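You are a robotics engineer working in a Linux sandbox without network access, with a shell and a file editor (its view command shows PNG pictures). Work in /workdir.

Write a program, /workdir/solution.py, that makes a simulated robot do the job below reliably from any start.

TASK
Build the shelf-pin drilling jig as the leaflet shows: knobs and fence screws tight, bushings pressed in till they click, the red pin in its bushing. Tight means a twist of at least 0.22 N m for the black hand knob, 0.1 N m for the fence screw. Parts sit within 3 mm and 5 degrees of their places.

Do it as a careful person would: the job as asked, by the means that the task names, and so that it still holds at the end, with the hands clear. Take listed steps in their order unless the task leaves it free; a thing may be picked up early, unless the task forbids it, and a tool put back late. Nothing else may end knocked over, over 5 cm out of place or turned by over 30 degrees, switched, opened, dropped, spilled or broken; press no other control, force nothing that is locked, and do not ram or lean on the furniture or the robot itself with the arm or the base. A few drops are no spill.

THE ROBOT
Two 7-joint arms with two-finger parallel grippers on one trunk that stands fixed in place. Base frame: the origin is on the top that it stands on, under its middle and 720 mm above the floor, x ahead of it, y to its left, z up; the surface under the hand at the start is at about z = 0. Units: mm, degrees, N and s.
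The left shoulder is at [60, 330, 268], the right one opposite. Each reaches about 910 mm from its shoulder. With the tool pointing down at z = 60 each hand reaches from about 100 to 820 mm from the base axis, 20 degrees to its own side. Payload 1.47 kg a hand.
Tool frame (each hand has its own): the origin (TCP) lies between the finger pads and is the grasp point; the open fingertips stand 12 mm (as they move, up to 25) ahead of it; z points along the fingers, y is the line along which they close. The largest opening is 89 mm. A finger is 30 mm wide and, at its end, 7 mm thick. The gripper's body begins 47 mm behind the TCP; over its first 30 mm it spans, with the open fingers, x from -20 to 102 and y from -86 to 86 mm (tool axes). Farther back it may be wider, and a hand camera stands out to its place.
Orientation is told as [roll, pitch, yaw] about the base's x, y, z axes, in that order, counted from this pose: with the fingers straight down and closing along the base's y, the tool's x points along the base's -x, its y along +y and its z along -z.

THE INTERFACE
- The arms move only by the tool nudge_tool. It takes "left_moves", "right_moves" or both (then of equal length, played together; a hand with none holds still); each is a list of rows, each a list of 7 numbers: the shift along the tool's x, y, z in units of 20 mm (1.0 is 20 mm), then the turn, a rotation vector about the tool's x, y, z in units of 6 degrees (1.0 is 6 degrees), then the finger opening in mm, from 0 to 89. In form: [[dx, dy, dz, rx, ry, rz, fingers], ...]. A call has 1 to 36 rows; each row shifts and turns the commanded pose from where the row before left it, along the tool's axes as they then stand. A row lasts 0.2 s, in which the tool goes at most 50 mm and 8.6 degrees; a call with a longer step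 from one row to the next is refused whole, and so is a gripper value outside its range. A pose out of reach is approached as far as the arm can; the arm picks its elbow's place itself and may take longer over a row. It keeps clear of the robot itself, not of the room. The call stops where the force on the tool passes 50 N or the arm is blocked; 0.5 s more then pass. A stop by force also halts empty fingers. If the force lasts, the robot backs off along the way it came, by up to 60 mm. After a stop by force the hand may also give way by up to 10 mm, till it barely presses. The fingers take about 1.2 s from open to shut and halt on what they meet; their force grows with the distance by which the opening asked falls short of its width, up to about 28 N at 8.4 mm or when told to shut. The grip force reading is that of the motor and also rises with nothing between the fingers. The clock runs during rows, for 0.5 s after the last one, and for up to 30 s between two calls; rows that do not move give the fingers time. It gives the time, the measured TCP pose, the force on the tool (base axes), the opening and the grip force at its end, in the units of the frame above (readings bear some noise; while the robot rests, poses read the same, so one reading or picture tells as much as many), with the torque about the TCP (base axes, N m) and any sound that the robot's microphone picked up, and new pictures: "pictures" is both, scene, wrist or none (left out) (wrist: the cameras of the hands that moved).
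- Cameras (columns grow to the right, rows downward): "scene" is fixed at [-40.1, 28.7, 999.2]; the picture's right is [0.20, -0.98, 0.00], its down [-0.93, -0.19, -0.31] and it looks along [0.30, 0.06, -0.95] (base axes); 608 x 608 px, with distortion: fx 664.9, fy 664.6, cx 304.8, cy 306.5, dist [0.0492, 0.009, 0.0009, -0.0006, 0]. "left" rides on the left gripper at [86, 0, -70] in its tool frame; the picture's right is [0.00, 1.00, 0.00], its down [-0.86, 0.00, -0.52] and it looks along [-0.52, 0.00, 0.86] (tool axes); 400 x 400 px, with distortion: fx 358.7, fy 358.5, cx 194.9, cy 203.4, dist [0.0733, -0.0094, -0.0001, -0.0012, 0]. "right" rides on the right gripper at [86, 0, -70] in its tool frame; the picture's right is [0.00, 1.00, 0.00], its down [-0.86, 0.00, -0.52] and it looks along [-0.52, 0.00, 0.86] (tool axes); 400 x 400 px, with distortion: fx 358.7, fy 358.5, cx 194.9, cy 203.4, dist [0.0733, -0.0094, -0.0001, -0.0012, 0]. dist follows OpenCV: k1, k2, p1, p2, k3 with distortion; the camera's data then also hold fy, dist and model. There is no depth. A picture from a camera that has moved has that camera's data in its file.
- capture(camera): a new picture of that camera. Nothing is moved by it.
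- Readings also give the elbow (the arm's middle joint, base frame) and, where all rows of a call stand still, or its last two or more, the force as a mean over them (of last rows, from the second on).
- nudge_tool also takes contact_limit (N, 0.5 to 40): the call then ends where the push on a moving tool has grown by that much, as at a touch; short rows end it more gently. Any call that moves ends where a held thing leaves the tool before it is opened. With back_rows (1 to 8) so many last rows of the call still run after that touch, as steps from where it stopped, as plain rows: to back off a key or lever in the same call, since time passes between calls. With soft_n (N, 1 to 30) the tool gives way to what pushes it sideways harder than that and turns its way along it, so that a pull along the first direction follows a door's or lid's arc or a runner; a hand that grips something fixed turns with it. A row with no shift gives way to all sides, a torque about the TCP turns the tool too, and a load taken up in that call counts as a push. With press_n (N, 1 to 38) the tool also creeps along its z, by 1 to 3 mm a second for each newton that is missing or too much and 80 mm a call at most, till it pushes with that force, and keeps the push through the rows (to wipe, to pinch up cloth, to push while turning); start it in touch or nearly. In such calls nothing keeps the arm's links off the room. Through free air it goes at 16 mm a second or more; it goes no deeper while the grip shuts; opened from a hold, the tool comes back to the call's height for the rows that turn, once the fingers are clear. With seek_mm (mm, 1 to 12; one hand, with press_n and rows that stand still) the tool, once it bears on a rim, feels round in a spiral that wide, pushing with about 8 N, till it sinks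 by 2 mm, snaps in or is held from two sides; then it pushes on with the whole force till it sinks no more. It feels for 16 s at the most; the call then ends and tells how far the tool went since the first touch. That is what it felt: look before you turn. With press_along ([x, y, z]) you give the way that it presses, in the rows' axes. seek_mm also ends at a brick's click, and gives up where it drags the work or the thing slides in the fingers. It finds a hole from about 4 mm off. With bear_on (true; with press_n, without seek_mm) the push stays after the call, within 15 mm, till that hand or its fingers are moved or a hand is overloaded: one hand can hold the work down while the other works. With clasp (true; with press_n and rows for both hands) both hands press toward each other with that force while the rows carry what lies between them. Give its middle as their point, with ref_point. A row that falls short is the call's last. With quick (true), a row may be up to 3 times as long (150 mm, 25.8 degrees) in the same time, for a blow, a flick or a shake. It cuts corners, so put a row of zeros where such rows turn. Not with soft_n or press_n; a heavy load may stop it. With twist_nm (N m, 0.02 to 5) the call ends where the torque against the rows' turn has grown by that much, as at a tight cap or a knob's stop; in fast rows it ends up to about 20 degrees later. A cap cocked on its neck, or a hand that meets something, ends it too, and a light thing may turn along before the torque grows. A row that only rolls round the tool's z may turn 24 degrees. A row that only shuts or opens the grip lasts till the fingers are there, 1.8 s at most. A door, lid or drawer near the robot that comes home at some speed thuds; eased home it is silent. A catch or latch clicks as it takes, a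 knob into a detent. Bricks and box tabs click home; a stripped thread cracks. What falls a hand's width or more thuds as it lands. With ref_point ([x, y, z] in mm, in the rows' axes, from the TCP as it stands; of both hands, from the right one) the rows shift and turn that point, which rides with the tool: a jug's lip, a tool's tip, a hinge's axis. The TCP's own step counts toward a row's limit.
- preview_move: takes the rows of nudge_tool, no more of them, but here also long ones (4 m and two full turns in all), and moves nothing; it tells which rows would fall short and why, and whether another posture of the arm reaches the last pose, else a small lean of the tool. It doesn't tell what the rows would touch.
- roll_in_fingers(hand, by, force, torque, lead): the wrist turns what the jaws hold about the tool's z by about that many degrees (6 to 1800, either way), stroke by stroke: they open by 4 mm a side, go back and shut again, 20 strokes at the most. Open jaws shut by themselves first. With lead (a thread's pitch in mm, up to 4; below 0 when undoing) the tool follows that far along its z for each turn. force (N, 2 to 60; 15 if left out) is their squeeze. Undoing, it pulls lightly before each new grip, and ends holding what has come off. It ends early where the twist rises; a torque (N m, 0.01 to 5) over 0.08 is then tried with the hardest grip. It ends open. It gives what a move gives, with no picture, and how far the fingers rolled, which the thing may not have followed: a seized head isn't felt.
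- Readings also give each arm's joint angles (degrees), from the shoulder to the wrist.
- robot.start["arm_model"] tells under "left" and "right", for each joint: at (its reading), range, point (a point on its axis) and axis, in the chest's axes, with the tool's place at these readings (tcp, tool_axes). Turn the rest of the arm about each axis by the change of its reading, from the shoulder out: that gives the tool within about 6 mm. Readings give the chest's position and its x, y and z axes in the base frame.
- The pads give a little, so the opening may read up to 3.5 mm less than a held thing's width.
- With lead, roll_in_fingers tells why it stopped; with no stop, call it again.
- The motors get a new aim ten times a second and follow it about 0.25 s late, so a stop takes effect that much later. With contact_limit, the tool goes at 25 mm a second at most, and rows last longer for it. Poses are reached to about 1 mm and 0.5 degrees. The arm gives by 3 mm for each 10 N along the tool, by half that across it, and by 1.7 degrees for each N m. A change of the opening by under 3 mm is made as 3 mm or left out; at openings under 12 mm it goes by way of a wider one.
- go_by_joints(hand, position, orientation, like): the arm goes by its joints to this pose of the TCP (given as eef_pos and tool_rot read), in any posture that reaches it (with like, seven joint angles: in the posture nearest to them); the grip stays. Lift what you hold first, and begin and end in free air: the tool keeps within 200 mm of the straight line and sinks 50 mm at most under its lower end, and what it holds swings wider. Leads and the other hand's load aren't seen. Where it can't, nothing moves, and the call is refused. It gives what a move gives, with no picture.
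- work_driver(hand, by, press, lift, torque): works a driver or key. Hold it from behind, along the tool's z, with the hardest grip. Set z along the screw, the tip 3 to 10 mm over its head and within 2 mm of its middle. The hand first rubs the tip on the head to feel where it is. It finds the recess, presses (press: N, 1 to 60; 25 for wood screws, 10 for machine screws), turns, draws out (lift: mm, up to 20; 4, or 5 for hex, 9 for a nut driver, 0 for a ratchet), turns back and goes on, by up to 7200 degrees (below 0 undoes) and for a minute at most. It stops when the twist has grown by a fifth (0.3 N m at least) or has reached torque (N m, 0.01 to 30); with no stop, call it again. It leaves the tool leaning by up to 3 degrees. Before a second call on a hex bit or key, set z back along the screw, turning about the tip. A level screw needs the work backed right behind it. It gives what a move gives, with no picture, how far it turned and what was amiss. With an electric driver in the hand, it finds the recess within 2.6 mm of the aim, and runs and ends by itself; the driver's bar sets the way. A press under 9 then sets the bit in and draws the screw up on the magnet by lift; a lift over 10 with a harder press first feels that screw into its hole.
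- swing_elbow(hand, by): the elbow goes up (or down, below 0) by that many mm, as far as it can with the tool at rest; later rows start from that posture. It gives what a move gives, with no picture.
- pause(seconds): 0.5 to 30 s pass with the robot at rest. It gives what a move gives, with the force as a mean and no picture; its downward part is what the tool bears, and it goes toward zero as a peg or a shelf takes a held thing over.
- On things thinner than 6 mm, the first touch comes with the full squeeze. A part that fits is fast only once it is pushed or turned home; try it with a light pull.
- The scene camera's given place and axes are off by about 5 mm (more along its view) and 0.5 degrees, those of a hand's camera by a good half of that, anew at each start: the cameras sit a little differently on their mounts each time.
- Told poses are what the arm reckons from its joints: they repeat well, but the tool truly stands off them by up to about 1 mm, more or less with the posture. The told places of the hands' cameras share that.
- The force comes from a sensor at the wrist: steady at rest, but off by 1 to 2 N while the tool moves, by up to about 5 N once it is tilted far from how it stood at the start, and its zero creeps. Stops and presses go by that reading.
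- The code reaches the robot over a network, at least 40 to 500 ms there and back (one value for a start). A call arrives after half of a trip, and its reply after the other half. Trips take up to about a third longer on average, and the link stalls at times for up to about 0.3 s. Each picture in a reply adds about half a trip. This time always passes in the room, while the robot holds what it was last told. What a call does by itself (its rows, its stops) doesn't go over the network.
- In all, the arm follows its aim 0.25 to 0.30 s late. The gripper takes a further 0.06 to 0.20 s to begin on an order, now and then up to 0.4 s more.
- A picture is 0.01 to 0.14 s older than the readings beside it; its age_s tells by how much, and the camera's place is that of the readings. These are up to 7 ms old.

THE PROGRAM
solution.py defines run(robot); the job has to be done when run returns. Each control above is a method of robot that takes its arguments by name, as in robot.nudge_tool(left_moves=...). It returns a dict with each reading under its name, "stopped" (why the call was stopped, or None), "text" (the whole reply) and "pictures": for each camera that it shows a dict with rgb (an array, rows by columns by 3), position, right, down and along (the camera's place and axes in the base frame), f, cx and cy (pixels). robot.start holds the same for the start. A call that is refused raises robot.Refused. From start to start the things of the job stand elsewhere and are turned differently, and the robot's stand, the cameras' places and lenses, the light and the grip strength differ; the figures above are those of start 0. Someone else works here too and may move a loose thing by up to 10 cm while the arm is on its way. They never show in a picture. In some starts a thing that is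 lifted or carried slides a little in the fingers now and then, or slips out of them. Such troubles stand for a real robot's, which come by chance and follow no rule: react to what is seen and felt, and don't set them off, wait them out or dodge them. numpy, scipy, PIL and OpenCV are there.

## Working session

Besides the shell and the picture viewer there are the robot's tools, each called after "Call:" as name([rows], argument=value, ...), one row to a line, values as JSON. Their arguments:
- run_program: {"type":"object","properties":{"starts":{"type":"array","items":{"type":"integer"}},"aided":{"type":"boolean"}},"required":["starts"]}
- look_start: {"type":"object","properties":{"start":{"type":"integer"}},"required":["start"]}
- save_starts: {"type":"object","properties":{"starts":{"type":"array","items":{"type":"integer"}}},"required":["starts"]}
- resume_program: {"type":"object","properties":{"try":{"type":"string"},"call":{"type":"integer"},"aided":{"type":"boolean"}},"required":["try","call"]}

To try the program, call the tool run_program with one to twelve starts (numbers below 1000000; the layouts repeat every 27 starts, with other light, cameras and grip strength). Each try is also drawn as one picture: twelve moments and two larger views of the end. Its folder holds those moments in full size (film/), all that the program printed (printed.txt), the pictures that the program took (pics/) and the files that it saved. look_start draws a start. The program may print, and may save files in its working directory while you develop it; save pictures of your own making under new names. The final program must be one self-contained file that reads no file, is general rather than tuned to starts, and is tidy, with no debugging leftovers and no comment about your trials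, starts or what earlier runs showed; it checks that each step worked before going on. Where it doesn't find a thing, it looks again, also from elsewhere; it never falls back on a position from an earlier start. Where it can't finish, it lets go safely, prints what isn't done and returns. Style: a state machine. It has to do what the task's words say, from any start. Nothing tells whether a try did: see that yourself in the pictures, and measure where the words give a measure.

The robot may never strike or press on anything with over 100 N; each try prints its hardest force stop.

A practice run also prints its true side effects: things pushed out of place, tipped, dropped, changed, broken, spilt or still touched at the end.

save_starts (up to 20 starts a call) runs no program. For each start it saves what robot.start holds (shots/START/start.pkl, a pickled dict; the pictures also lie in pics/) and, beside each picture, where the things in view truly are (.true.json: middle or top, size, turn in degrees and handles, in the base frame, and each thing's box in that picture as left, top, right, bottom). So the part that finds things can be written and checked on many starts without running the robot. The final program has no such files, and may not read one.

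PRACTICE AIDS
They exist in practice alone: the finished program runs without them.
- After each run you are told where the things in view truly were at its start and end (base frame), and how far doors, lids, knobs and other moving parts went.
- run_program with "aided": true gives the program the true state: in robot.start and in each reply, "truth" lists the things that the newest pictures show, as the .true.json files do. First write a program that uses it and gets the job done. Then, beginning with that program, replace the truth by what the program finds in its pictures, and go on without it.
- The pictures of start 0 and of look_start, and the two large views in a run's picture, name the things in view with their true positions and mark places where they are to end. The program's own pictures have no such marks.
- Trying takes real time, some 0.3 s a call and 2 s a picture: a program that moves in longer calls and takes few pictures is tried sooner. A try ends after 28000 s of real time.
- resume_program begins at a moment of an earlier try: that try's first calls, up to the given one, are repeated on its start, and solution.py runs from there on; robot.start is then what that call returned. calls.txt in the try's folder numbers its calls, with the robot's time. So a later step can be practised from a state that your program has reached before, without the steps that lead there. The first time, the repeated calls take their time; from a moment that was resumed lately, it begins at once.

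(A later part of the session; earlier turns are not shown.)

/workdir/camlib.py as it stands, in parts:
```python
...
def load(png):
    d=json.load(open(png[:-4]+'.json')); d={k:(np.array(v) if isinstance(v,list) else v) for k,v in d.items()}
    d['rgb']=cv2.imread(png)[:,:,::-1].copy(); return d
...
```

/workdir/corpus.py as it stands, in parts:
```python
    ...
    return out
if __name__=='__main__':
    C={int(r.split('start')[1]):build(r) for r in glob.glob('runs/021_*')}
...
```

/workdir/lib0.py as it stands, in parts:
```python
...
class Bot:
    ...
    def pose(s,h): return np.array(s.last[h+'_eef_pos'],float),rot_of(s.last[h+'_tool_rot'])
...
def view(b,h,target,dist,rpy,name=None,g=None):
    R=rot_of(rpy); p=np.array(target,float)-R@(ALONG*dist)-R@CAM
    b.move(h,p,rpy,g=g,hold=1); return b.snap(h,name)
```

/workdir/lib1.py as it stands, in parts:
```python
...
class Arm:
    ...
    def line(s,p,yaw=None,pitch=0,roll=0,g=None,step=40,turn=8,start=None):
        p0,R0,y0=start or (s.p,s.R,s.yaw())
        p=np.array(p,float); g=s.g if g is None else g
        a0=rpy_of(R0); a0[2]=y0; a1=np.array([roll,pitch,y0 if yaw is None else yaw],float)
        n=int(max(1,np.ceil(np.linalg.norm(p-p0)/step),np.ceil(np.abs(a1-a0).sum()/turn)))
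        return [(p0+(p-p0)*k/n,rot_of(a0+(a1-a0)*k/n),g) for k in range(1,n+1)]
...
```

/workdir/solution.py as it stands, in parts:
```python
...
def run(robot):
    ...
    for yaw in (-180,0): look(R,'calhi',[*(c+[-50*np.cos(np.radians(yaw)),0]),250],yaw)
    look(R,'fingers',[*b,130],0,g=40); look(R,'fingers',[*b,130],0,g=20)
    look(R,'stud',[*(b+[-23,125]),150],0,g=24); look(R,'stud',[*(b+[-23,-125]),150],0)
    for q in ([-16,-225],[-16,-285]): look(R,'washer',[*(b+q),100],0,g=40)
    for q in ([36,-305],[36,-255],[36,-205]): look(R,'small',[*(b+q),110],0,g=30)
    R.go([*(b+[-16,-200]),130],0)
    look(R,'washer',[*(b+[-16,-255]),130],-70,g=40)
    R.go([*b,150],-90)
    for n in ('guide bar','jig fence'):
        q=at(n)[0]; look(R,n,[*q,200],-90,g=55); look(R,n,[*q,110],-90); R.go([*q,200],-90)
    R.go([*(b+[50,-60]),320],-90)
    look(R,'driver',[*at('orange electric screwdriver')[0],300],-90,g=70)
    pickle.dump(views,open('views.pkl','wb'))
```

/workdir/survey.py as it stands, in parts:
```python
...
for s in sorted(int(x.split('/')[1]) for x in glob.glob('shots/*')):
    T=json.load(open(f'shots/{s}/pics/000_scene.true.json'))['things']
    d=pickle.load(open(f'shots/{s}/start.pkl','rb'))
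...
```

```bash
cd /workdir && python - <<'EOF'
import pickle,numpy as np
from scipy.spatial.transform import Rotation as Rot
np.set_printoptions(suppress=True,linewidth=200)
C=pickle.load(open('corpus1.pkl','rb'))
for s in (3,14):
  for v in C[s]:
    p=v['pic']; Rc=np.array([p['right'],p['down'],p['along']]).T
    M=np.array([[0,1,0],[-.856,0,-.517],[-.517,0,.856]]).T
    Rt=Rc@np.linalg.inv(M)
    d=p['position']-v['pos']-v['rot']@[86,0,-70]
    print(s,v['side'][0],v['tag'][:8].ljust(8),v['pos'],'world',d.round(2),'tool',(v['rot'].T@d).round(2),'rot',Rot.from_matrix(Rt@v['rot'].T).as_rotvec(degrees=True).round(2))
EOF
```

```text
3 l over     [399.9 399.9 299.8] world [-0.58 -0.08 -0.35] tool [-0.08 -0.58  0.35] rot [ 0.03  0.02 -0.01]
3 l over     [299.7 399.5 300.1] world [-0.11  0.12 -0.15] tool [ 0.12 -0.11  0.15] rot [ 0.01  0.06 -0.01]
3 l over     [330.4 200.1 299.9] world [-0.9   0.05 -0.6 ] tool [ 0.04 -0.9   0.6 ] rot [-0.05 -0.03  0.04]
3 l cal      [299.3  60.6 130.3] world [-0.53 -0.08 -0.35] tool [-0.08 -0.53  0.35] rot [ 0.07  0.06 -0.03]
3 l cal      [299.8  60.  130.2] world [-0.32 -0.2  -0.35] tool [-0.32  0.2   0.35] rot [0.04 0.02 0.01]
3 l cal      [300.3  60.7 130. ] world [-0.63 -0.5  -0.2 ] tool [0.5  0.63 0.2 ] rot [ 0.03 -0.04  0.02]
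3 l cal      [299.6  60.5 130.2] world [-0.85 -0.58 -0.7 ] tool [ 0.9 -0.5  0.7] rot [0.02 0.05 0.06]
3 l calhi    [249.8  60.7 250.4] world [-0.7  -0.16 -0.1 ] tool [ 0.71 -0.1   0.1 ] rot [0.01 0.01 0.  ]
3 l calhi    [350.1  60.  249.9] world [-0.32 -0.01 -0.25] tool [-0.32  0.01  0.25] rot [ 0.05 -0.   -0.  ]
3 l fingers  [269.7  60.7 129.9] world [-0.58  0.12 -0.45] tool [ 0.12 -0.58  0.45] rot [-0.02 -0.01  0.03]
3 l fingers  [269.8  60.7 130. ] world [-0.58  0.12 -0.55] tool [ 0.12 -0.58  0.55] rot [-0.03 -0.01  0.02]
3 l stud     [246.1 -64.3 149.8] world [-0.88 -0.08 -0.65] tool [-0.08 -0.88  0.65] rot [-0.01 -0.01  0.03]
3 l stud     [246.5 185.5 149.9] world [-0.58 -0.2  -0.3 ] tool [-0.2  -0.58  0.3 ] rot [ 0.03 -0.02  0.03]
3 l bushing  [253.5 265.9 110.1] world [-0.3 -0.2 -0.4] tool [-0.2 -0.3  0.4] rot [ 0.02  0.02 -0.02]
3 l bushing  [254.3 265.8 110.5] world [-0.34 -0.07 -0.5 ] tool [-0.34  0.07  0.5 ] rot [0.04 0.02 0.04]
3 l bushing  [306.4 365.4 110.2] world [-0.57 -0.02 -0.65] tool [-0.02 -0.57  0.65] rot [ 0.01  0.07 -0.02]
3 l bushing  [306.2 365.4 110.7] world [-0.54 -0.3  -0.3 ] tool [-0.54  0.31  0.3 ] rot [ 0.03 -0.02 -0.03]
3 l jig spac [424.3 213.  101.5] world [-0.6  -0.26 -0.6 ] tool [-0.26 -0.6   0.6 ] rot [ 0.01  0.   -0.01]
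3 l jig spac [354.  388.1 101.3] world [-0.7  -0.16 -0.6 ] tool [-0.16 -0.7   0.6 ] rot [-0.01  0.04  0.02]
3 l black ha [404.5 278.8 101.5] world [-0.6   0.04 -0.6 ] tool [ 0.04 -0.6   0.6 ] rot [-0.01  0.02  0.02]
3 r over     [ 229.2 -168.9  320.1] world [-1.   -0.37 -1.4 ] tool [ 1.   -0.37  1.4 ] rot [ 0.08  0.03 -0.01]
3 r over     [249.7  60.9 299.9] world [-1.02 -0.17 -1.65] tool [ 1.02 -0.17  1.65] rot [ 0.07 -0.03 -0.02]
3 r cal      [299.7  60.1 130.1] world [-1.02  0.1  -1.45] tool [1.02 0.1  1.45] rot [ 0.01 -0.04  0.04]
3 r cal      [299.2  61.  129.8] world [-0.77  0.08 -1.35] tool [ 0.08 -0.77  1.35] rot [ 0.03  0.01 -0.02]
3 r cal      [299.2  60.5 130.4] world [-0.44 -0.08 -1.1 ] tool [-0.44  0.08  1.1 ] rot [ 0.06 -0.    0.  ]
3 r cal      [299.5  60.6 130.1] world [-0.6  -0.32 -1.25] tool [0.32 0.6  1.25] rot [-0.    0.07  0.05]
3 r calhi    [349.8  60.4 250.2] world [-0.88  0.3  -1.35] tool [-0.88 -0.3   1.35] rot [-0.05  0.01  0.01]
3 r calhi    [248.8  60.  250.6] world [-0.8   0.04 -1.4 ] tool [0.8  0.04 1.4 ] rot [-0.02  0.05 -0.  ]
3 r fingers  [269.6  60.  130.4] world [-1.27  0.28 -1.45] tool [1.26 0.28 1.46] rot [-0.02 -0.03 -0.03]
3 r fingers  [269.5  60.  130.3] world [-1.17  0.28 -1.35] tool [1.16 0.28 1.35] rot [-0.02 -0.03 -0.03]
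3 r stud     [245.2 185.3 149.6] world [-0.84  0.25 -1.1 ] tool [0.84 0.26 1.1 ] rot [ 0.05  0.05 -0.03]
3 r stud     [245.8 -64.6 149.7] world [-1.37 -0.07 -1.35] tool [ 1.36 -0.07  1.36] rot [ 0.05 -0.03  0.03]
3 r washer   [ 252.8 -164.7  100.1] world [-1.12  0.32 -1.65] tool [1.12 0.32 1.65] rot [-0.02 -0.02 -0.03]
3 r washer   [ 252.5 -224.2  100.3] world [-0.92  0.32 -1.65] tool [0.92 0.32 1.65] rot [-0.01 -0.02 -0.01]
3 r small    [ 305.  -244.9  109.9] world [-1.02  0.22 -1.45] tool [1.02 0.22 1.45] rot [-0.02  0.03 -0.02]
3 r small    [ 305.6 -194.5  110.1] world [-1.52 -0.   -1.65] tool [1.52 0.01 1.65] rot [ 0.02 -0.03  0.04]
3 r small    [ 305.3 -144.   109.9] world [-1.12 -0.   -1.25] tool [1.12 0.   1.25] rot [ 0.02 -0.03  0.02]
3 r washer   [ 252.9 -194.4  130.2] world [-0.91 -0.14 -1.65] tool [ 0.18 -0.91  1.65] rot [0.02 0.06 0.04]
3 r guide ba [373.5  69.5 200.9] world [-0.99  0.18 -1.65] tool [ 0.18 -0.99  1.65] rot [ 0.07  0.03 -0.02]
3 r guide ba [373.3  69.2 110.2] world [-1.09  0.08 -1.55] tool [ 0.08 -1.09  1.55] rot [ 0.04 -0.   -0.03]
3 r jig fenc [439.5  74.  200.2] world [-0.99  0.18 -1.25] tool [ 0.18 -0.99  1.25] rot [ 0.05  0.01 -0.03]
3 r jig fenc [439.   74.2 110.5] world [-0.79  0.28 -1.35] tool [ 0.28 -0.79  1.35] rot [ 0.01  0.02 -0.05]
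14 l over     [400.3 399.6 300.2] world [ 0.64 -0.18 -0.75] tool [-0.18  0.64  0.75] rot [ 0.   -0.04  0.11]
14 l over     [300.4 399.1 299.8] world [ 0.92 -0.08 -0.65] tool [-0.08  0.91  0.65] rot [-0.02  0.07  0.05]
14 l over     [329.9 199.8 299.7] world [ 0.72 -0.1  -0.7 ] tool [-0.1   0.72  0.7 ] rot [-0.07 -0.11  0.06]
14 l cal      [300.   60.  129.9] world [ 0.42 -0.3  -0.4 ] tool [-0.3   0.42  0.4 ] rot [-0.05 -0.07  0.04]
14 l cal      [300.6  59.9 130.5] world [ 0.82 -0.29 -0.65] tool [0.82 0.29 0.65] rot [-0.01 -0.01  0.1 ]
14 l cal      [300.5  59.7 130.4] world [ 0.68 -0.64 -0.7 ] tool [ 0.64 -0.68  0.7 ] rot [-0.01  0.02  0.1 ]
14 l cal      [300.5  60.1 130.2] world [ 0.29 -0.62 -0.9 ] tool [-0.24 -0.64  0.9 ] rot [ 0.03 -0.07  0.08]
14 l calhi    [250.3  60.3 250.3] world [ 0.7  -0.66 -0.35] tool [-0.64 -0.72  0.35] rot [0.01 0.01 0.  ]
14 l calhi    [350.6  60.  250.1] world [ 0.68 -0.85 -0.65] tool [0.68 0.85 0.65] rot [ 0.03 -0.06 -0.02]
14 l fingers  [270.5  59.8 130.5] world [ 0.78 -0.12 -0.55] tool [-0.12  0.78  0.55] rot [ 0.05 -0.01 -0.02]
14 l fingers  [270.4  59.9 130.3] world [ 0.83 -0.1  -0.5 ] tool [-0.1   0.83  0.5 ] rot [-0.05  0.    0.07]
14 l stud     [246.9 -64.7 150.7] world [ 0.63 -0.2  -0.8 ] tool [-0.2   0.63  0.8 ] rot [-0.09 -0.01  0.05]
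14 l stud     [246.9 185.4 150. ] world [ 1.03 -0.62 -0.55] tool [-0.62  1.03  0.55] rot [0.04 0.02 0.06]
14 l bushing  [253.7 265.2 110.3] world [ 0.81 -0.42 -0.25] tool [-0.42  0.81  0.25] rot [ 0.04 -0.08  0.04]
14 l bushing  [254.8 265.7 110. ] world [ 0.62 -0.3  -0.75] tool [0.62 0.3  0.75] rot [-0.02  0.01  0.12]
14 l bushing  [306.4 365.2 110.1] world [ 0.84 -0.64 -0.4 ] tool [-0.64  0.84  0.4 ] rot [ 0.02 -0.02 -0.01]
14 l bushing  [306.8 365.4 110. ] world [ 1.02 -0.62 -0.45] tool [1.02 0.62 0.45] rot [ 0.02 -0.01  0.1 ]
14 l jig spac [352.3 241.9 101. ] world [ 0.34 -0.28 -0.75] tool [-0.28  0.34  0.75] rot [-0.07 -0.03  0.11]
14 l jig spac [368.  396.9 100.5] world [ 0.34 -0.2  -0.6 ] tool [-0.2   0.34  0.6 ] rot [ 0.01 -0.04  0.09]
14 l black ha [455.5 188.2 100.4] world [ 0.54  0.02 -0.55] tool [0.02 0.54 0.55] rot [-0.06 -0.02  0.11]
14 r over     [ 229.7 -169.6  320. ] world [ 0.6  -1.55 -2.2 ] tool [-0.6  -1.55  2.2 ] rot [0.06 0.01 0.09]
14 r over     [249.3  60.4 300. ] world [ 0.48 -1.3  -1.95] tool [-0.48 -1.3   1.95] rot [ 0.05 -0.08 -0.  ]
14 r cal      [300.2  59.7 130.5] world [-0.12 -1.15 -1.85] tool [ 0.12 -1.15  1.85] rot [ 0.04 -0.1   0.09]
14 r cal      [300.4  59.6 130.1] world [ 0.43 -0.38 -2.05] tool [-0.38  0.43  2.05] rot [-0.04 -0.07  0.09]
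14 r cal      [300.2  59.9 130.3] world [ 0.6  -0.91 -1.8 ] tool [0.6  0.91 1.8 ] rot [-0.04 -0.06  0.11]
14 r cal      [300.   60.  130.1] world [ 0.78 -1.28 -2.25] tool [ 1.28 -0.79  2.25] rot [-0.01 -0.02  0.14]
14 r calhi    [350.1  59.7 250.3] world [ 0.62 -0.91 -1.85] tool [0.62 0.91 1.85] rot [0.02 0.01 0.04]
14 r calhi    [249.5  59.4 250.2] world [ 0.02 -0.81 -1.95] tool [-0.02 -0.81  1.95] rot [-0.05 -0.05  0.05]
14 r fingers  [269.8  59.8 129.7] world [-0.3  -1.15 -1.6 ] tool [ 0.3  -1.15  1.6 ] rot [-0.   -0.07  0.08]
14 r fingers  [269.6  59.8 129.9] world [-0.1  -1.15 -1.8 ] tool [ 0.1  -1.15  1.8 ] rot [-0.   -0.07  0.08]
14 r stud     [245.9 184.5 149.9] world [ 0.6  -1.32 -1.7 ] tool [-0.6  -1.32  1.7 ] rot [ 0.09 -0.09 -0.01]
14 r stud     [246.  -65.6 150. ] world [ 0.2  -0.83 -1.9 ] tool [-0.2  -0.83  1.9 ] rot [-0.1  -0.07  0.08]
14 r washer   [ 253.2 -164.8  100.1] world [ 0.3  -1.13 -2.  ] tool [-0.3  -1.13  2.  ] rot [-0.11 -0.04  0.08]
14 r washer   [ 253.3 -224.8   99.8] world [ 0.3  -1.03 -2.  ] tool [-0.3  -1.03  2.  ] rot [-0.12 -0.06  0.11]
14 r small    [ 306.  -245.5  110.1] world [-0.   -0.75 -2.3 ] tool [ 0.   -0.75  2.3 ] rot [-0.01 -0.07  0.09]
14 r small    [ 305.3 -195.2  109.5] world [ 0.3  -1.02 -2.1 ] tool [-0.3  -1.02  2.1 ] rot [ 0.09 -0.06 -0.02]
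14 r small    [ 305.9 -144.4  109.6] world [-0.1 -1.2 -2.1] tool [ 0.1 -1.2  2.1] rot [-0.01 -0.05 -0.01]
14 r washer   [ 253.6 -195.   129.8] world [ 0.34 -1.05 -1.95] tool [-1.11 -0.04  1.94] rot [ 0.03 -0.07  0.15]
14 r guide ba [378.   56.4 200.9] world [-0.1  -0.76 -2.1 ] tool [-0.76 -0.1   2.1 ] rot [-0.01 -0.06  0.07]
14 r guide ba [376.5  57.1 111. ] world [ 1.2  -0.76 -2.5 ] tool [-0.76  1.2   2.5 ] rot [-0.02 -0.09  0.06]
14 r jig fenc [454.3  54.  200.3] world [ 0.   -0.96 -1.7 ] tool [-0.96  0.    1.7 ] rot [-0.02 -0.07  0.06]
14 r jig fenc [454.   54.  110.2] world [ 0.5  -0.96 -1.6 ] tool [-0.96  0.5   1.6 ] rot [-0.03 -0.07  0.09]
```

```bash
cd /workdir && cat > cview.py <<'EOF'
import pickle,sys,cv2,numpy as np
C=pickle.load(open('corpus1.pkl','rb'))
def sheet(ims,cols,out='m1.png',scale=1):
    ims=[cv2.resize(np.ascontiguousarray(i),None,fx=scale,fy=scale,interpolation=cv2.INTER_AREA if scale<1 else cv2.INTER_CUBIC) for i in ims]
    h=max(i.shape[0] for i in ims); w=max(i.shape[1] for i in ims); rows=-(-len(ims)//cols)
    M=np.zeros((rows*h,cols*w,3),np.uint8)
    for k,i in enumerate(ims):
        if i.ndim==2: i=np.dstack([i]*3)
        M[k//cols*h:k//cols*h+i.shape[0],k%cols*w:k%cols*w+i.shape[1]]=i
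    cv2.imwrite(out,M[:,:,::-1])
EOF
python - <<'EOF'
from cview import *
ims=[]
for s in (3,5,9,14):
    V=C[s]; c=[v for v in V if v['tag']=='cal']
    ims+=[v['pic']['rgb'][::-1,::-1] for v in (c[0],c[1],c[4],c[7])]
sheet(ims,4)
EOF
```

```text
(no output)
```

View /workdir/m1.png

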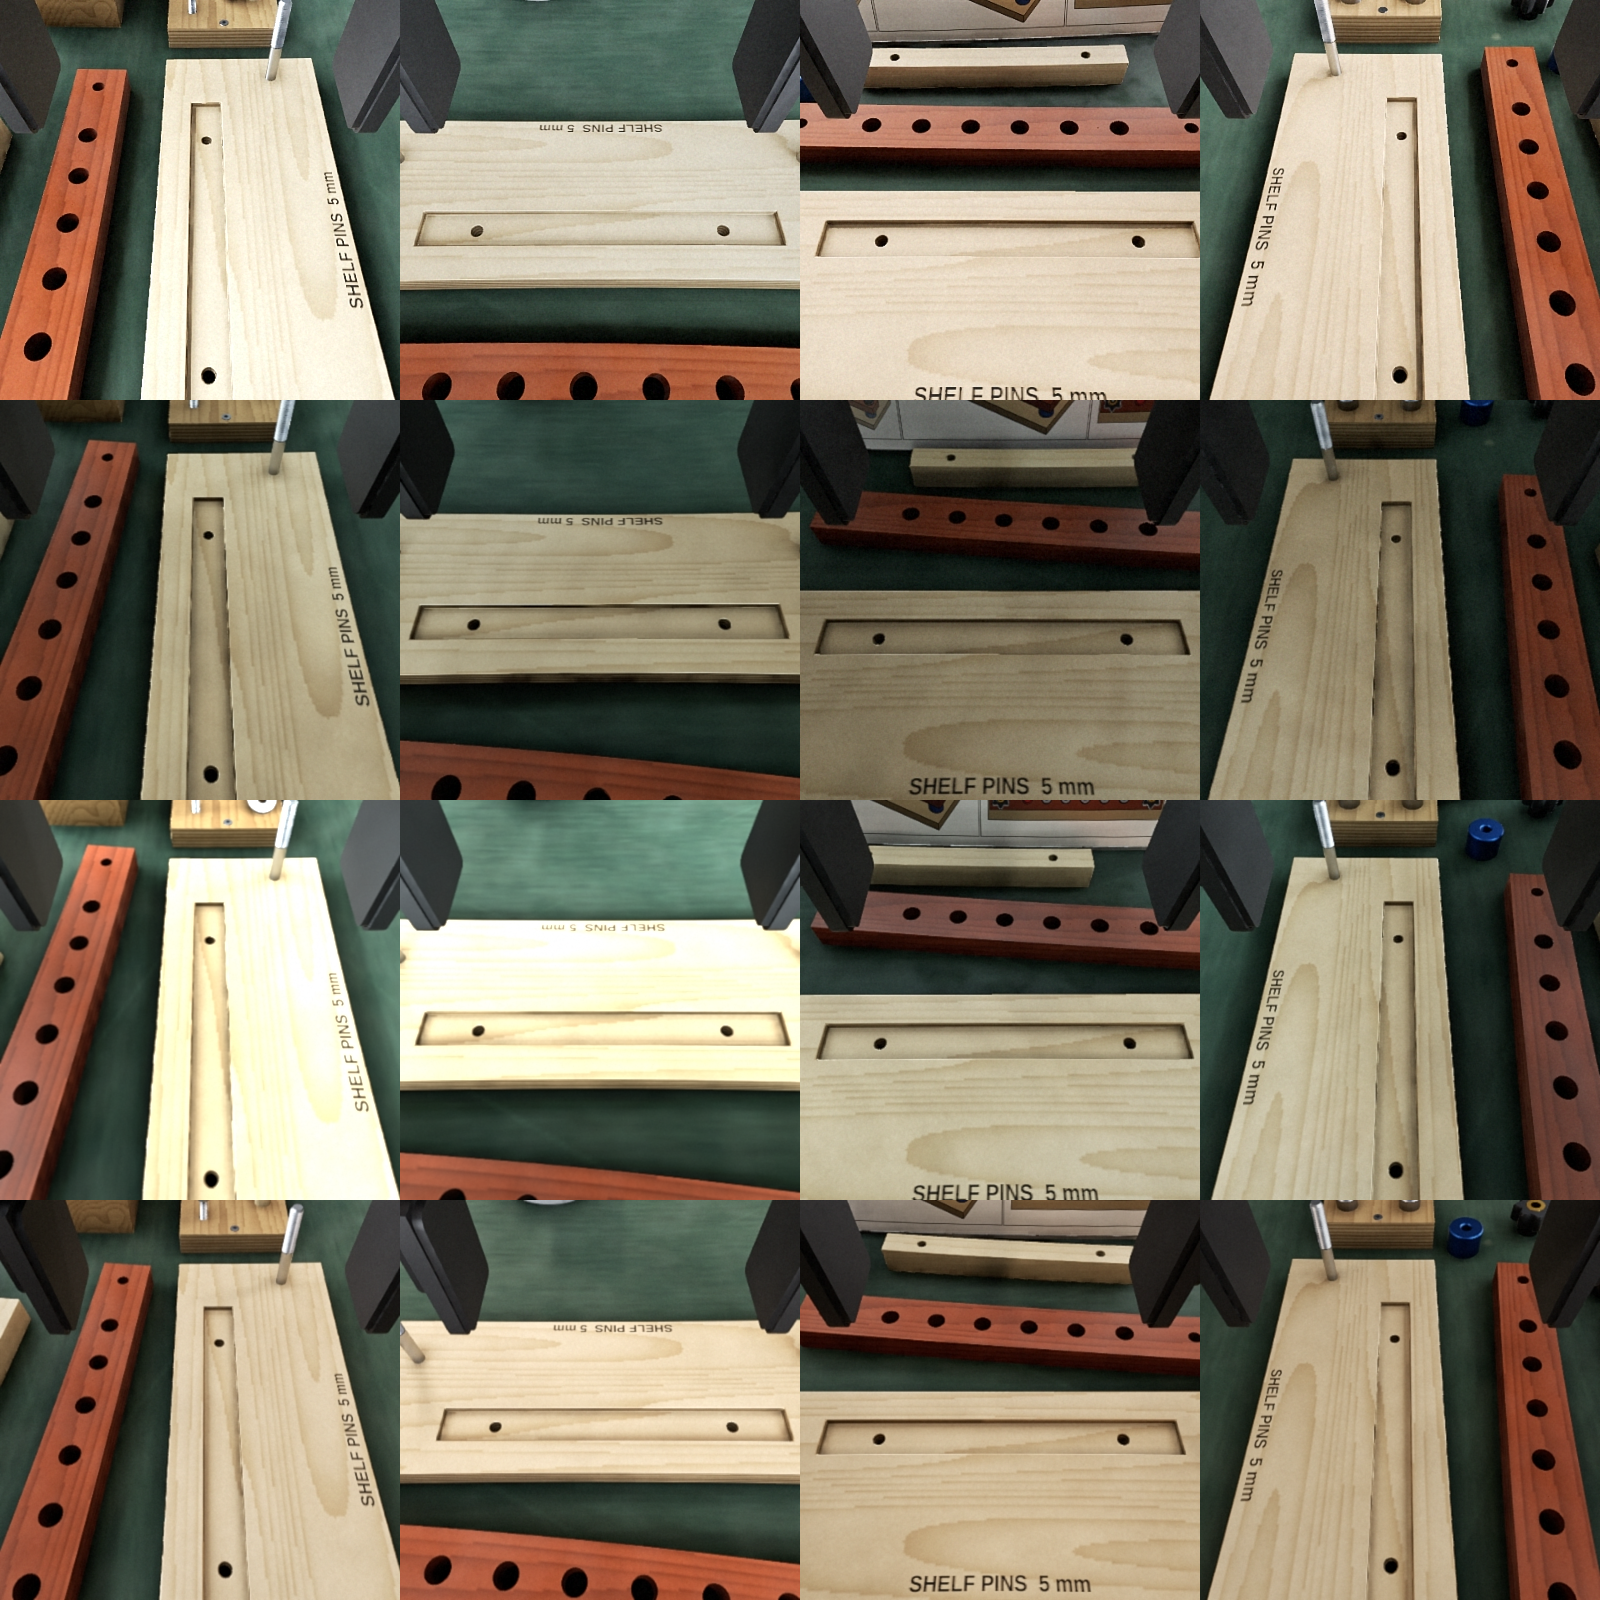

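```bash
cd /workdir && cat > vis.py <<'EOF'
import numpy as np, cv2
from scipy.spatial.transform import Rotation as Rot
def turn(deg):
    a=np.radians(deg); return np.array([[np.cos(a),-np.sin(a),0],[np.sin(a),np.cos(a),0],[0,0,1]])
class View:
    def __init__(s,pic,mount=np.zeros(6)):
        s.pic=pic
        s.rgb=np.asarray(pic['rgb'],np.float32)/255
        s.lin=s.rgb**2.2
        s.remount(mount)
    def remount(s,mount):
        p=s.pic
        told=Rot.from_matrix(np.array([p['right'],p['down'],p['along']],float).T).as_matrix()
        s.eye=np.array(p['position'],float)+told@mount[:3]
        s.axes=told@Rot.from_rotvec(mount[3:]).as_matrix()
    def project(s,X):
        p=s.pic; v=(np.asarray(X,float)-s.eye)@s.axes
        z=np.maximum(v[...,2],1); x=np.clip(v[...,0]/z,-1.5,1.5); y=np.clip(v[...,1]/z,-1.5,1.5)
        k1,k2,p1,p2,k3=p.get('dist',[0]*5); r2=x*x+y*y; k=1+r2*(k1+r2*(k2+r2*k3))
        return np.stack([p['f']*(x*k+2*p1*x*y+p2*(r2+2*x*x))+p['cx'],p.get('fy',p['f'])*(y*k+p1*(r2+2*y*y)+2*p2*x*y)+p['cy']],-1)
    def sample(s,img,X,interp=cv2.INTER_CUBIC):
        uv=s.project(X).astype(np.float32)
        return cv2.remap(img,uv[...,0],uv[...,1],interp,borderMode=cv2.BORDER_CONSTANT,borderValue=[np.nan]*4)
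    def top(s,img,c,z,hx,hy,step):
        xs=c[0]+np.arange(hx,-hx-1e-6,-step); ys=c[1]+np.arange(hy,-hy-1e-6,-step)
        X=np.stack(np.broadcast_arrays(xs[:,None],ys[None,:],float(z)),-1)
        return s.sample(img,X)
def ring(c,r,n=None,sign=1):
    n=n or max(12,int(r*4)); a=np.arange(n)*2*np.pi/n
    N=np.c_[np.cos(a),np.sin(a),0*a]
    return np.array(c,float)+r*N,N*sign
def box(hx,hy,z,c=(0,0),step=4):
    P=[];N=[]
    for n,half,off in (((1,0),hy,hx),((-1,0),hy,hx),((0,1),hx,hy),((0,-1),hx,hy)):
        t=np.linspace(-half+2,half-2,max(4,int(2*half/step)))
        n=np.array(n,float); P.append(np.c_[c+n*off+t[:,None]*n[::-1],np.full(len(t),z)]); N.append(np.tile([*n,0],(len(t),1)))
    return np.vstack(P),np.vstack(N)
def edge_offsets(view,img,P,N,reach,step=0.2):
    """where img falls most steeply along N"""
    t=np.arange(-reach-1,reach+1.01,step)
    T=np.cross(N,[0,0,1])
    prof=sum(view.sample(img,P[:,None]+t[None,:,None]*N[:,None]+k*T[:,None]) for k in(-0.5,0,0.5))/3
    ok=np.isfinite(prof).all(1); prof=np.nan_to_num(prof)
    from scipy.ndimage import gaussian_filter1d
    g=-gaussian_filter1d(prof,0.4/step,axis=1,order=1,mode='nearest')/step
    m=int(1/step); k=g[:,m:-m].argmax(1)+m; i=np.arange(len(P))
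    a,b,c=g[i,k-1],g[i,k],g[i,k+1]
    ok&=(b>=a)&(b>=c)&(b>0)
    off=t[k]+step*0.5*(a-c)/np.minimum(a-2*b+c,-1e-9)
    rel=b/np.maximum(prof[i,k-m],0.01)
    return off,np.where(ok,rel,0)
EOF
cat > t1.py <<'EOF'
from cview import *; from vis import *
np.set_printoptions(suppress=True,linewidth=200,precision=2)
import json
# object frames: x across (towards fence), y along
def base_model():
    M=[('edge',*box(55,146,18))]
    M+=[('phole',*ring((25,y,14),3,sign=-1)) for y in(-70,70)]
    return M
def bar_model(z=18):
    return [('bedge',*box(18,143,z))]+[('bhole',*ring((0,y,z),6,sign=-1)) for y in(-80,-48,-16,16,48,80)]+[('shole',*ring((0,y,z),4.5,sign=-1)) for y in(-125,125)]
KINDS=['edge','phole','bedge','bhole','shole']
def observe(v,model,pose,reach,sw):
    out=[]
    for kind,P,N in model:
        R=turn(pose[2]); P=P@R.T+[pose[0],pose[1],0]; N=N@R.T
        P=P+sw[KINDS.index(kind)]*N
        if 'edge' in kind:
            k=((P-v.eye)*N).sum(1)>8; P,N=P[k],N[k]
        if not len(P): continue
        img=v.lin[...,0] if kind!='bedge' else v.lin[...,0]-v.lin[...,1]
        t,w=edge_offsets(v,np.ascontiguousarray(img),P,N,reach)
        k=w>0.12
        for p,n,tt in zip(P[k],N[k],t[k]): out.append((KINDS.index(kind),*p,*n,tt))
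    return np.array(out).reshape(-1,8)
def rows(v,o,pose):
    P,N=o[:,1:4],o[:,4:7]; d=P-v.eye
    m=N.copy(); m[:,2]=(N[:,:2]*d[:,:2]).sum(1)/-d[:,2]
    Jp=np.c_[m[:,:2],np.radians(1)*np.cross(P-[pose[0],pose[1],0],m)[:,2]]
    Jc=np.c_[-m@v.axes,-np.cross(d,m)@v.axes]
    return Jp,Jc,m
def solve(A,b,prior,c):
    w=np.ones(len(b))
    for sc in (c*4,c*2,c,c,c):
        x=np.linalg.solve((A.T*w)@A+np.diag(prior),(A.T*w)@b); r=b-A@x; w=1/(1+(r/sc)**2)**2
    return x,r,w
def calibrate(vs,base,bar):
    mount=np.zeros(6); sw=np.zeros(5); poses=[np.array(base,float),np.array(bar,float)]
    for reach in (6,4,2,1.2,1.2):
        A=[];b=[]
        for v in vs:
            v.remount(mount)
            for j,model in enumerate((base_model(),bar_model())):
                o=observe(v,model,poses[j],reach,sw); Jp,Jc,_=rows(v,o,poses[j])
                J=np.zeros((len(o),17)); J[:,:6]=Jc; J[:,6+3*j:9+3*j]=Jp
                if reach<3: J[np.arange(len(o)),12+o[:,0].astype(int)]=1
                A.append(J); b.append(o[:,7])
        A=np.vstack(A); b=np.concatenate(b)
        x,r,w=solve(A,b,np.full(17,1e-3),reach/4)
        mount+=x[:6]; poses[0]+=x[6:9]; poses[1]+=x[9:12]; sw+=x[12:]
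    return mount,poses,sw,np.sqrt((w*r*r).sum()/w.sum()),w.mean()
def truth(s,name):
    for t in json.load(open(f'shots/{s}/pics/000_scene.true.json'))['things']:
        if name in t['name']: return np.array([*t['centre'][:2],t['yaw']+90])
CAL={}
if __name__=='__main__':
  for s,V in sorted(C.items()):
    for side in('left','right'):
        vs=[View(v['pic']) for v in V if v['side']==side and v['tag'] in('cal','calhi')]
        mount,poses,sw,rms,wm=calibrate(vs,truth(s,'base'),truth(s,'guide bar'))
        CAL[s,side]=mount,poses,sw
        print(s,side,'mount',mount[:3],np.degrees(mount[3:]),'base',poses[0],'bar',poses[1]-truth(s,'guide bar'),'sw',sw,'rms %.2f %.2f'%(rms,wm))
        res=[]
        for v0 in V:
            if v0['side']==side and v0['tag'] in('cal','calhi','stud','fingers'):
                v=View(v0['pic'],mount); o=observe(v,base_model(),poses[0],1.5,sw); Jp,Jc,m=rows(v,o,poses[0])
                x,r,w=solve(Jp,o[:,7],np.full(3,0.1),0.4); res.append(x)
        print(np.array(res).T)
  pickle.dump(CAL,open('cal1.pkl','wb'))
EOF
time python t1.py
```

```text
3 left mount [-2.32  1.32  0.37] [ 0.04 -0.04  0.18] base [269.83  60.15  -0.02] bar [-0.58  0.03  0.19] sw [-0.38 -0.48 -0.   -0.18  0.08] rms 0.14 0.62
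[[ 0.06 -0.09 -0.07 -0.37  0.02  0.11  0.08  0.12 -0.03 -0.18]
 [ 0.19 -0.38 -0.31 -0.29  0.08  0.03  0.36  0.14 -0.27 -0.08]
 [-0.01  0.   -0.06 -0.06 -0.07  0.01 -0.02 -0.03 -0.03 -0.05]]
3 right mount [ 2.06 -1.66  2.9 ] [-0.03  0.22 -0.27] base [268.75  60.24   0.21] bar [-1.67  0.65  0.44] sw [-0.38 -0.48 -0.1  -0.17  0.12] rms 0.12 0.69
[[-0.18  0.1   0.01  0.06 -0.1  -0.16 -0.3  -0.21  0.15 -1.09]
 [-0.04  0.36 -0.13 -0.2   0.01  0.06  0.05  0.08  0.27 -0.14]
 [-0.05 -0.03  0.03 -0.04  0.09  0.02 -0.01 -0.03 -0.04  0.04]]
4 left mount [-1.29 -1.95  0.45] [ 0.12  0.21 -0.5 ] base [221.11  11.09   0.33] bar [0.57 1.22 0.43] sw [-0.5  -0.41 -0.05 -0.09  0.18] rms 0.13 0.64
[[ 0.09  0.37  0.12 -0.27 -0.12 -0.11 -0.02 -0.02 -0.91  0.52]
 [-0.04 -0.45 -0.31 -0.17  0.02  0.16  0.71  0.74  0.14  0.66]
 [-0.06  0.11  0.01  0.03  0.01  0.08 -0.09 -0.07  0.03  0.02]]
4 right mount [-0.03  2.71  3.04] [-0.2   0.15 -0.31] base [221.17  11.06   0.35] bar [0.73 1.2  0.38] sw [-0.49 -0.51 -0.02 -0.16  0.11] rms 0.14 0.60
[[-0.04  0.16  0.18  0.13 -0.25 -0.44 -0.29 -0.25  0.46 -1.21]
 [-0.13  0.29 -0.21 -0.2   0.06  0.02 -0.08 -0.1  -0.03 -0.04]
 [-0.03 -0.02  0.09 -0.    0.02 -0.02 -0.09 -0.08 -0.08  0.1 ]]
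5 left mount [-2.99 -1.51  4.28] [0.13 0.15 0.27] base [270.89  60.17  -0.23] bar [ 0.6  -0.42 -0.17] sw [-0.47 -0.55 -0.12 -0.21  0.08] rms 0.13 0.64
[[-0.12  0.06 -0.38 -0.05  0.15  0.2  -0.09 -0.04  0.14 -0.19]
 [ 0.94  0.08 -0.24  0.02  0.01 -0.01  1.03  0.85  0.6   0.85]
 [ 0.05 -0.11 -0.02  0.01  0.02 -0.02  0.02  0.04 -0.03  0.04]]
5 right mount [-1.17 -0.62 -4.56] [-0.01  0.01 -0.11] base [270.84  59.83   0.1 ] bar [ 0.66 -0.07  0.19] sw [-0.45 -0.51 -0.07 -0.22  0.12] rms 0.15 0.58
[[-0.2  -0.12  0.14  0.06  0.09 -0.07 -0.17 -0.24  0.17 -0.56]
 [ 0.28  0.33  0.69 -0.41 -0.06 -0.09  0.25  0.21  0.82  0.15]
 [ 0.14  0.03 -0.07 -0.04 -0.1   0.08  0.1   0.11  0.02  0.12]]
9 left mount [-0.95  1.01  2.47] [-0.04  0.1   0.05] base [270.9   60.49  -0.02] bar [0.59 0.36 0.  ] sw [-0.21 -0.47 -0.11 -0.17  0.13] rms 0.14 0.63
[[-0.01  0.21 -0.21 -0.13  0.06  0.29  0.06  0.03 -0.   -0.16]
 [ 0.15 -0.15 -0.24 -0.15  0.14  0.    0.37  0.13  0.13  0.1 ]
 [-0.01  0.03 -0.03 -0.05 -0.04  0.13 -0.02 -0.05  0.02 -0.04]]
9 right mount [ 1.39  1.54 -2.41] [ 0.3  -0.09 -0.03] base [271.08  59.71   0.12] bar [ 0.68 -0.05  0.14] sw [-0.47 -0.57 -0.14 -0.22  0.08] rms 0.13 0.65
[[-0.18 -0.14  0.14 -0.15  0.33  0.13 -0.16 -0.22  0.23 -0.42]
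 [ 0.1   0.35  0.04 -0.05 -0.04 -0.04 -0.06  0.    0.47 -0.05]
 [ 0.02 -0.02  0.04 -0.01  0.01 -0.02  0.02  0.01 -0.05  0.04]]
14 left mount [ 3.77  0.08 -7.21] [-0.24  0.16  0.13] base [270.67  59.67  -0.08] bar [ 0.52 -0.05 -0.21] sw [-0.4  -0.51 -0.17 -0.18  0.11] rms 0.13 0.67
[[-0.16  0.1  -0.01 -0.3   0.08  0.19 -0.01  0.08  0.39 -0.26]
 [-0.12  0.11 -0.05  0.23  0.05 -0.01 -0.06 -0.19 -0.56  0.02]
 [-0.03 -0.    0.02 -0.02 -0.02  0.02  0.04  0.05 -0.03 -0.02]]
14 right mount [-1.97 -1.26 -7.02] [-0.1  -0.04 -0.2 ] base [271.07  58.78   0.12] bar [ 0.88 -0.57 -0.  ] sw [-0.49 -0.52 -0.05 -0.21  0.08] rms 0.12 0.70
[[-0.22  0.09  0.01  0.07  0.05 -0.09 -0.45 -0.46  0.44 -0.4 ]
 [-0.32  0.22 -0.04 -0.28  0.03  0.02  0.02 -0.05  0.17 -0.29]
 [ 0.04 -0.02  0.05  0.02  0.02 -0.04  0.03  0.02  0.01 -0.03]]
21 left mount [ 0.06  0.42 -4.79] [-0.13 -0.2  -0.15] base [269.71  59.46   0.18] bar [-0.4   0.1   0.41] sw [-0.46 -0.45 -0.02 -0.14  0.17] rms 0.14 0.58
[[ 0.39  0.07  0.08 -0.16 -0.21 -0.38  0.11  0.1  -0.49  0.14]
 [-0.15  0.08 -0.06 -0.1   0.08  0.02 -0.11  0.34  0.2   0.58]
 [-0.08  0.03 -0.02 -0.01 -0.06  0.07 -0.08 -0.09 -0.02 -0.05]]
21 right mount [ 0.4  -1.03  4.83] [-0.53 -0.13 -0.44] base [269.53  59.76   0.23] bar [-0.5   0.35  0.42] sw [-0.37 -0.43 -0.08 -0.13  0.18] rms 0.13 0.68
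[[-0.15  0.02  0.22  0.01 -0.05  0.03 -0.61 -0.57  0.1  -1.21]
 [-0.27  0.14 -0.48 -0.29  0.06  0.09 -0.24 -0.2   0.21 -0.27]
 [-0.04 -0.    0.12 -0.01  0.06 -0.09 -0.05 -0.06 -0.01 -0.06]]
real	0m3.959s
user	0m3.748s
sys	0m0.200s
```

```bash
cd /workdir && python - <<'EOF'
from cview import *
ims=[]
for s in (3,5,9,21):
    V=C[s]; g=lambda t,k:[v for v in V if v['tag']==t][k]['pic']['rgb'][::-1,::-1]
    ims+=[g('bushing',0),g('jig spacer',0),g('black hand knob',0),g('washer',0),g('small',1)]
sheet(ims,5)
EOF
```

```text
(no output)
```

View /workdir/m1.png

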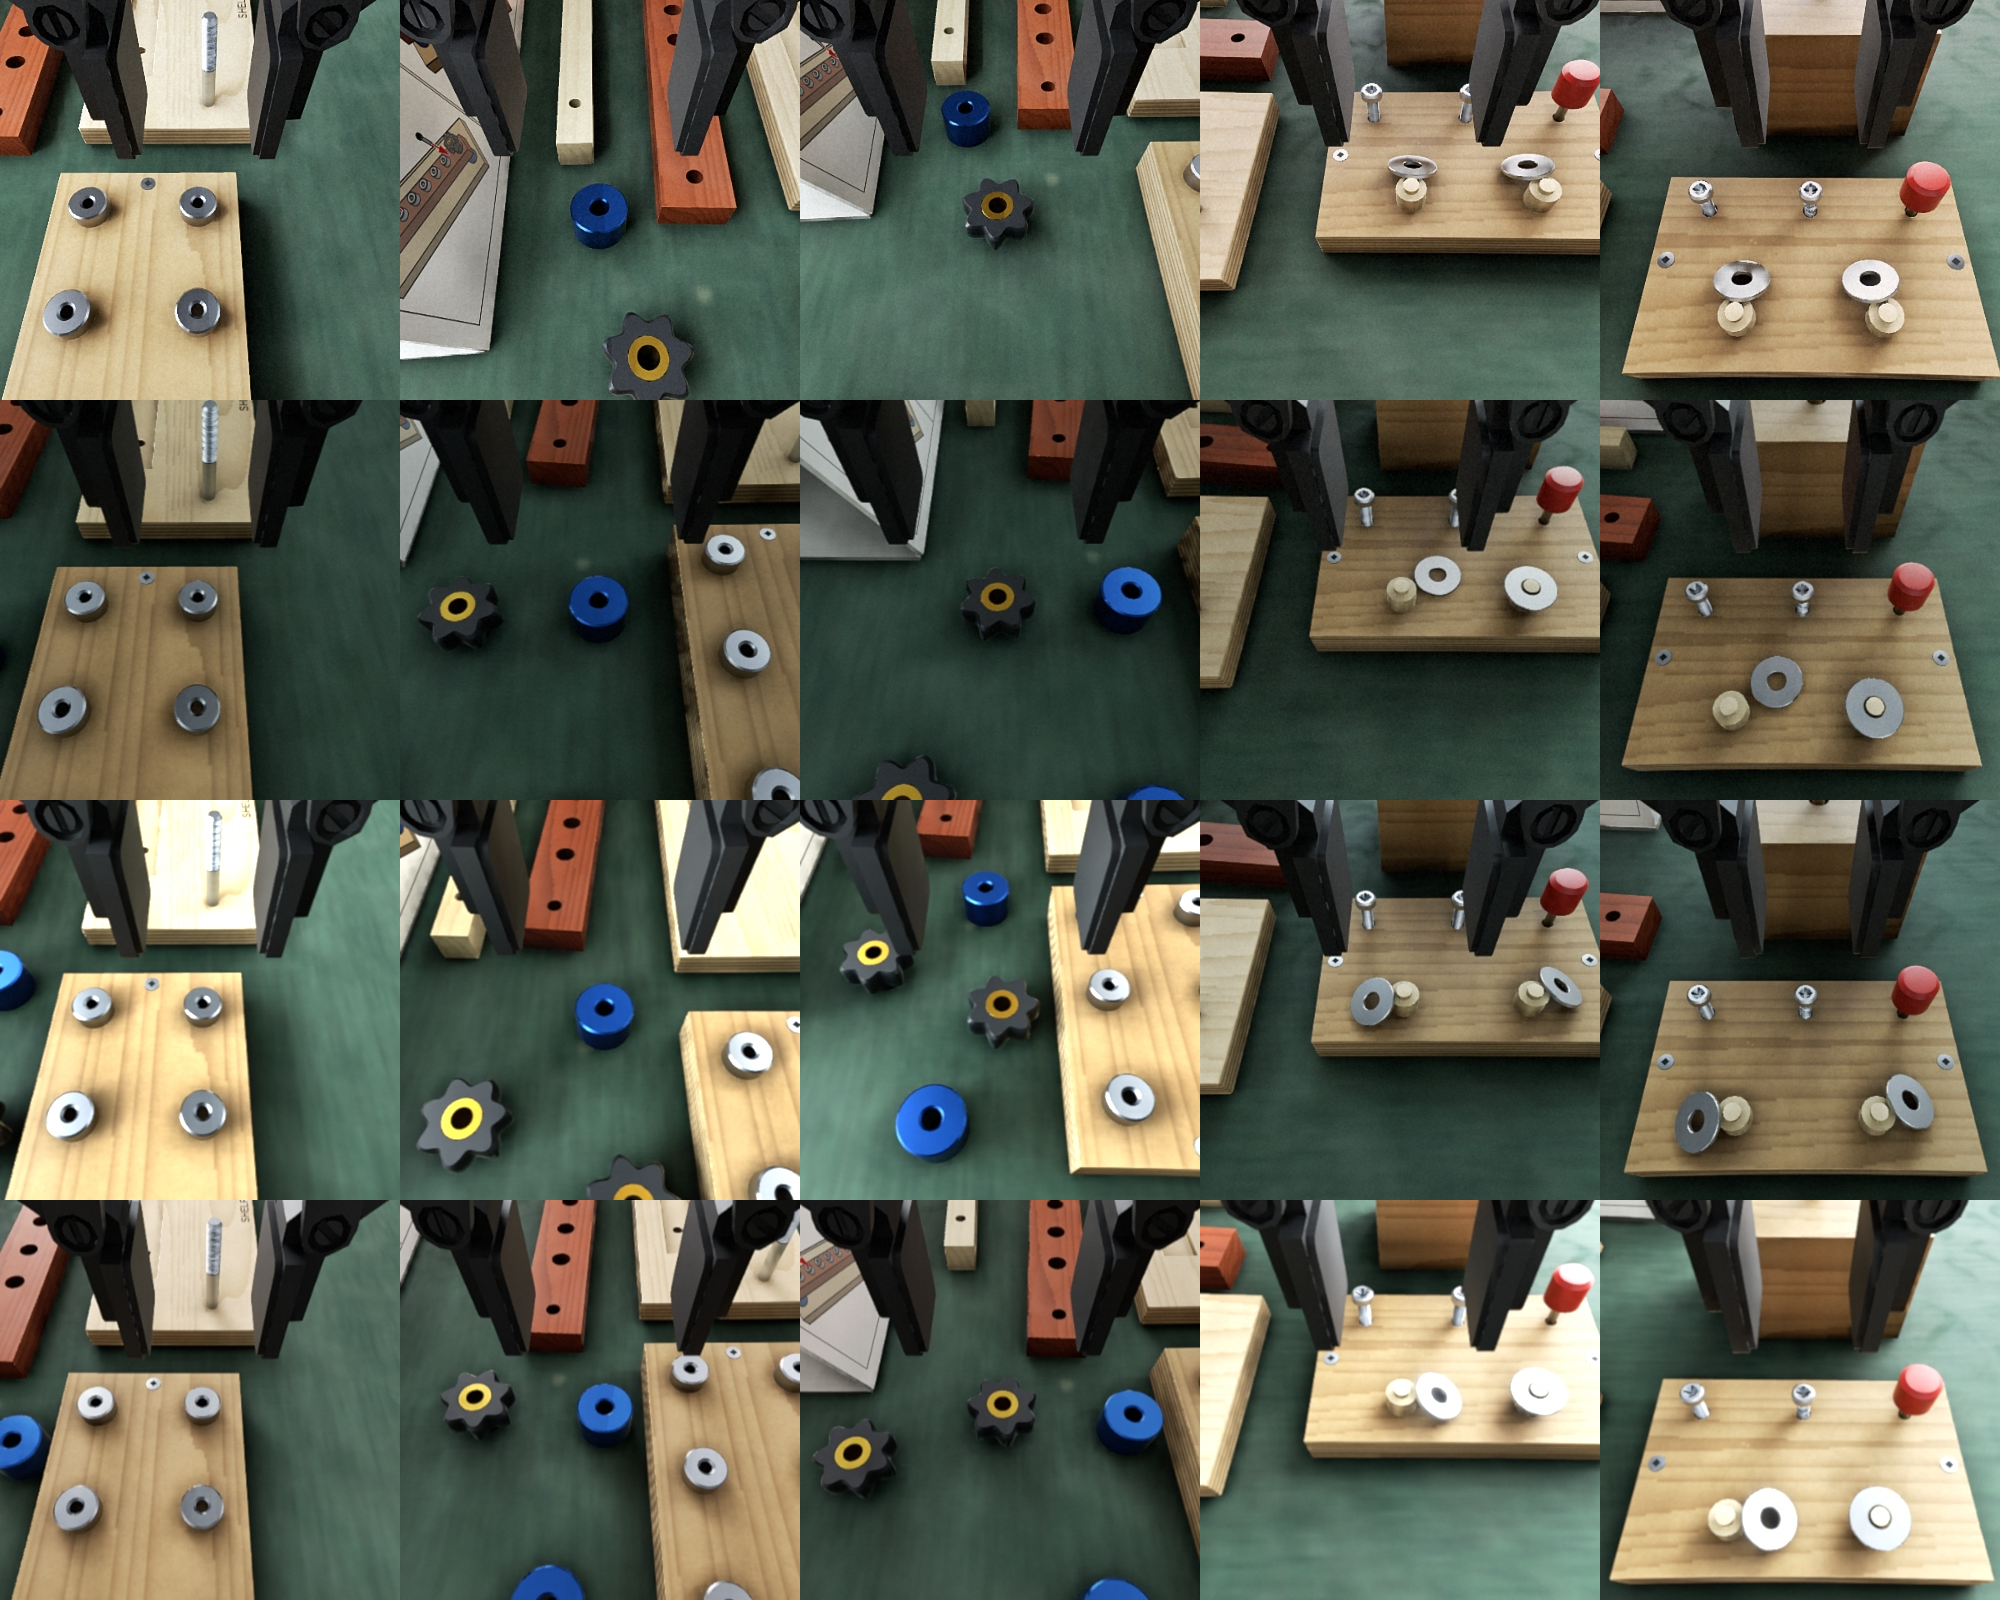

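```bash
cd /workdir && cat > t2.py <<'EOF'
from cview import *; from vis import *
CAL=pickle.load(open('cal1.pkl','rb'))
ims=[]
for s in (3,5,9,14,21):
    V=C[s]
    for tag,k,z,h in (('bushing',0,33,14),('bushing',3,33,14),('jig spacer',0,20,21),('black hand knob',0,22.5,21),('small',0,49,21),('small',1,38,10.5)):
        v0=[v for v in V if v['tag']==tag][k]; v=View(v0['pic'],CAL[s,v0['side']][0])
        im=v.top(v.rgb,v0['pos'][:2],z,h,h,h/140)
        im=(np.clip(np.nan_to_num(im),0,1)**0.8*255).astype(np.uint8)
        for r in range(5,int(h),5): cv2.circle(im,(140,140),int(r*140/h),(255,0,255),1) if 0 else cv2.line(im,(140+int(r*140/h),0),(140+int(r*140/h),10),(255,0,255)); cv2.line(im,(140-int(r*140/h),0),(140-int(r*140/h),10),(255,0,255))
        ims.append(im)
sheet(ims,6)
EOF
python t2.py
```

```text
(no output)
```

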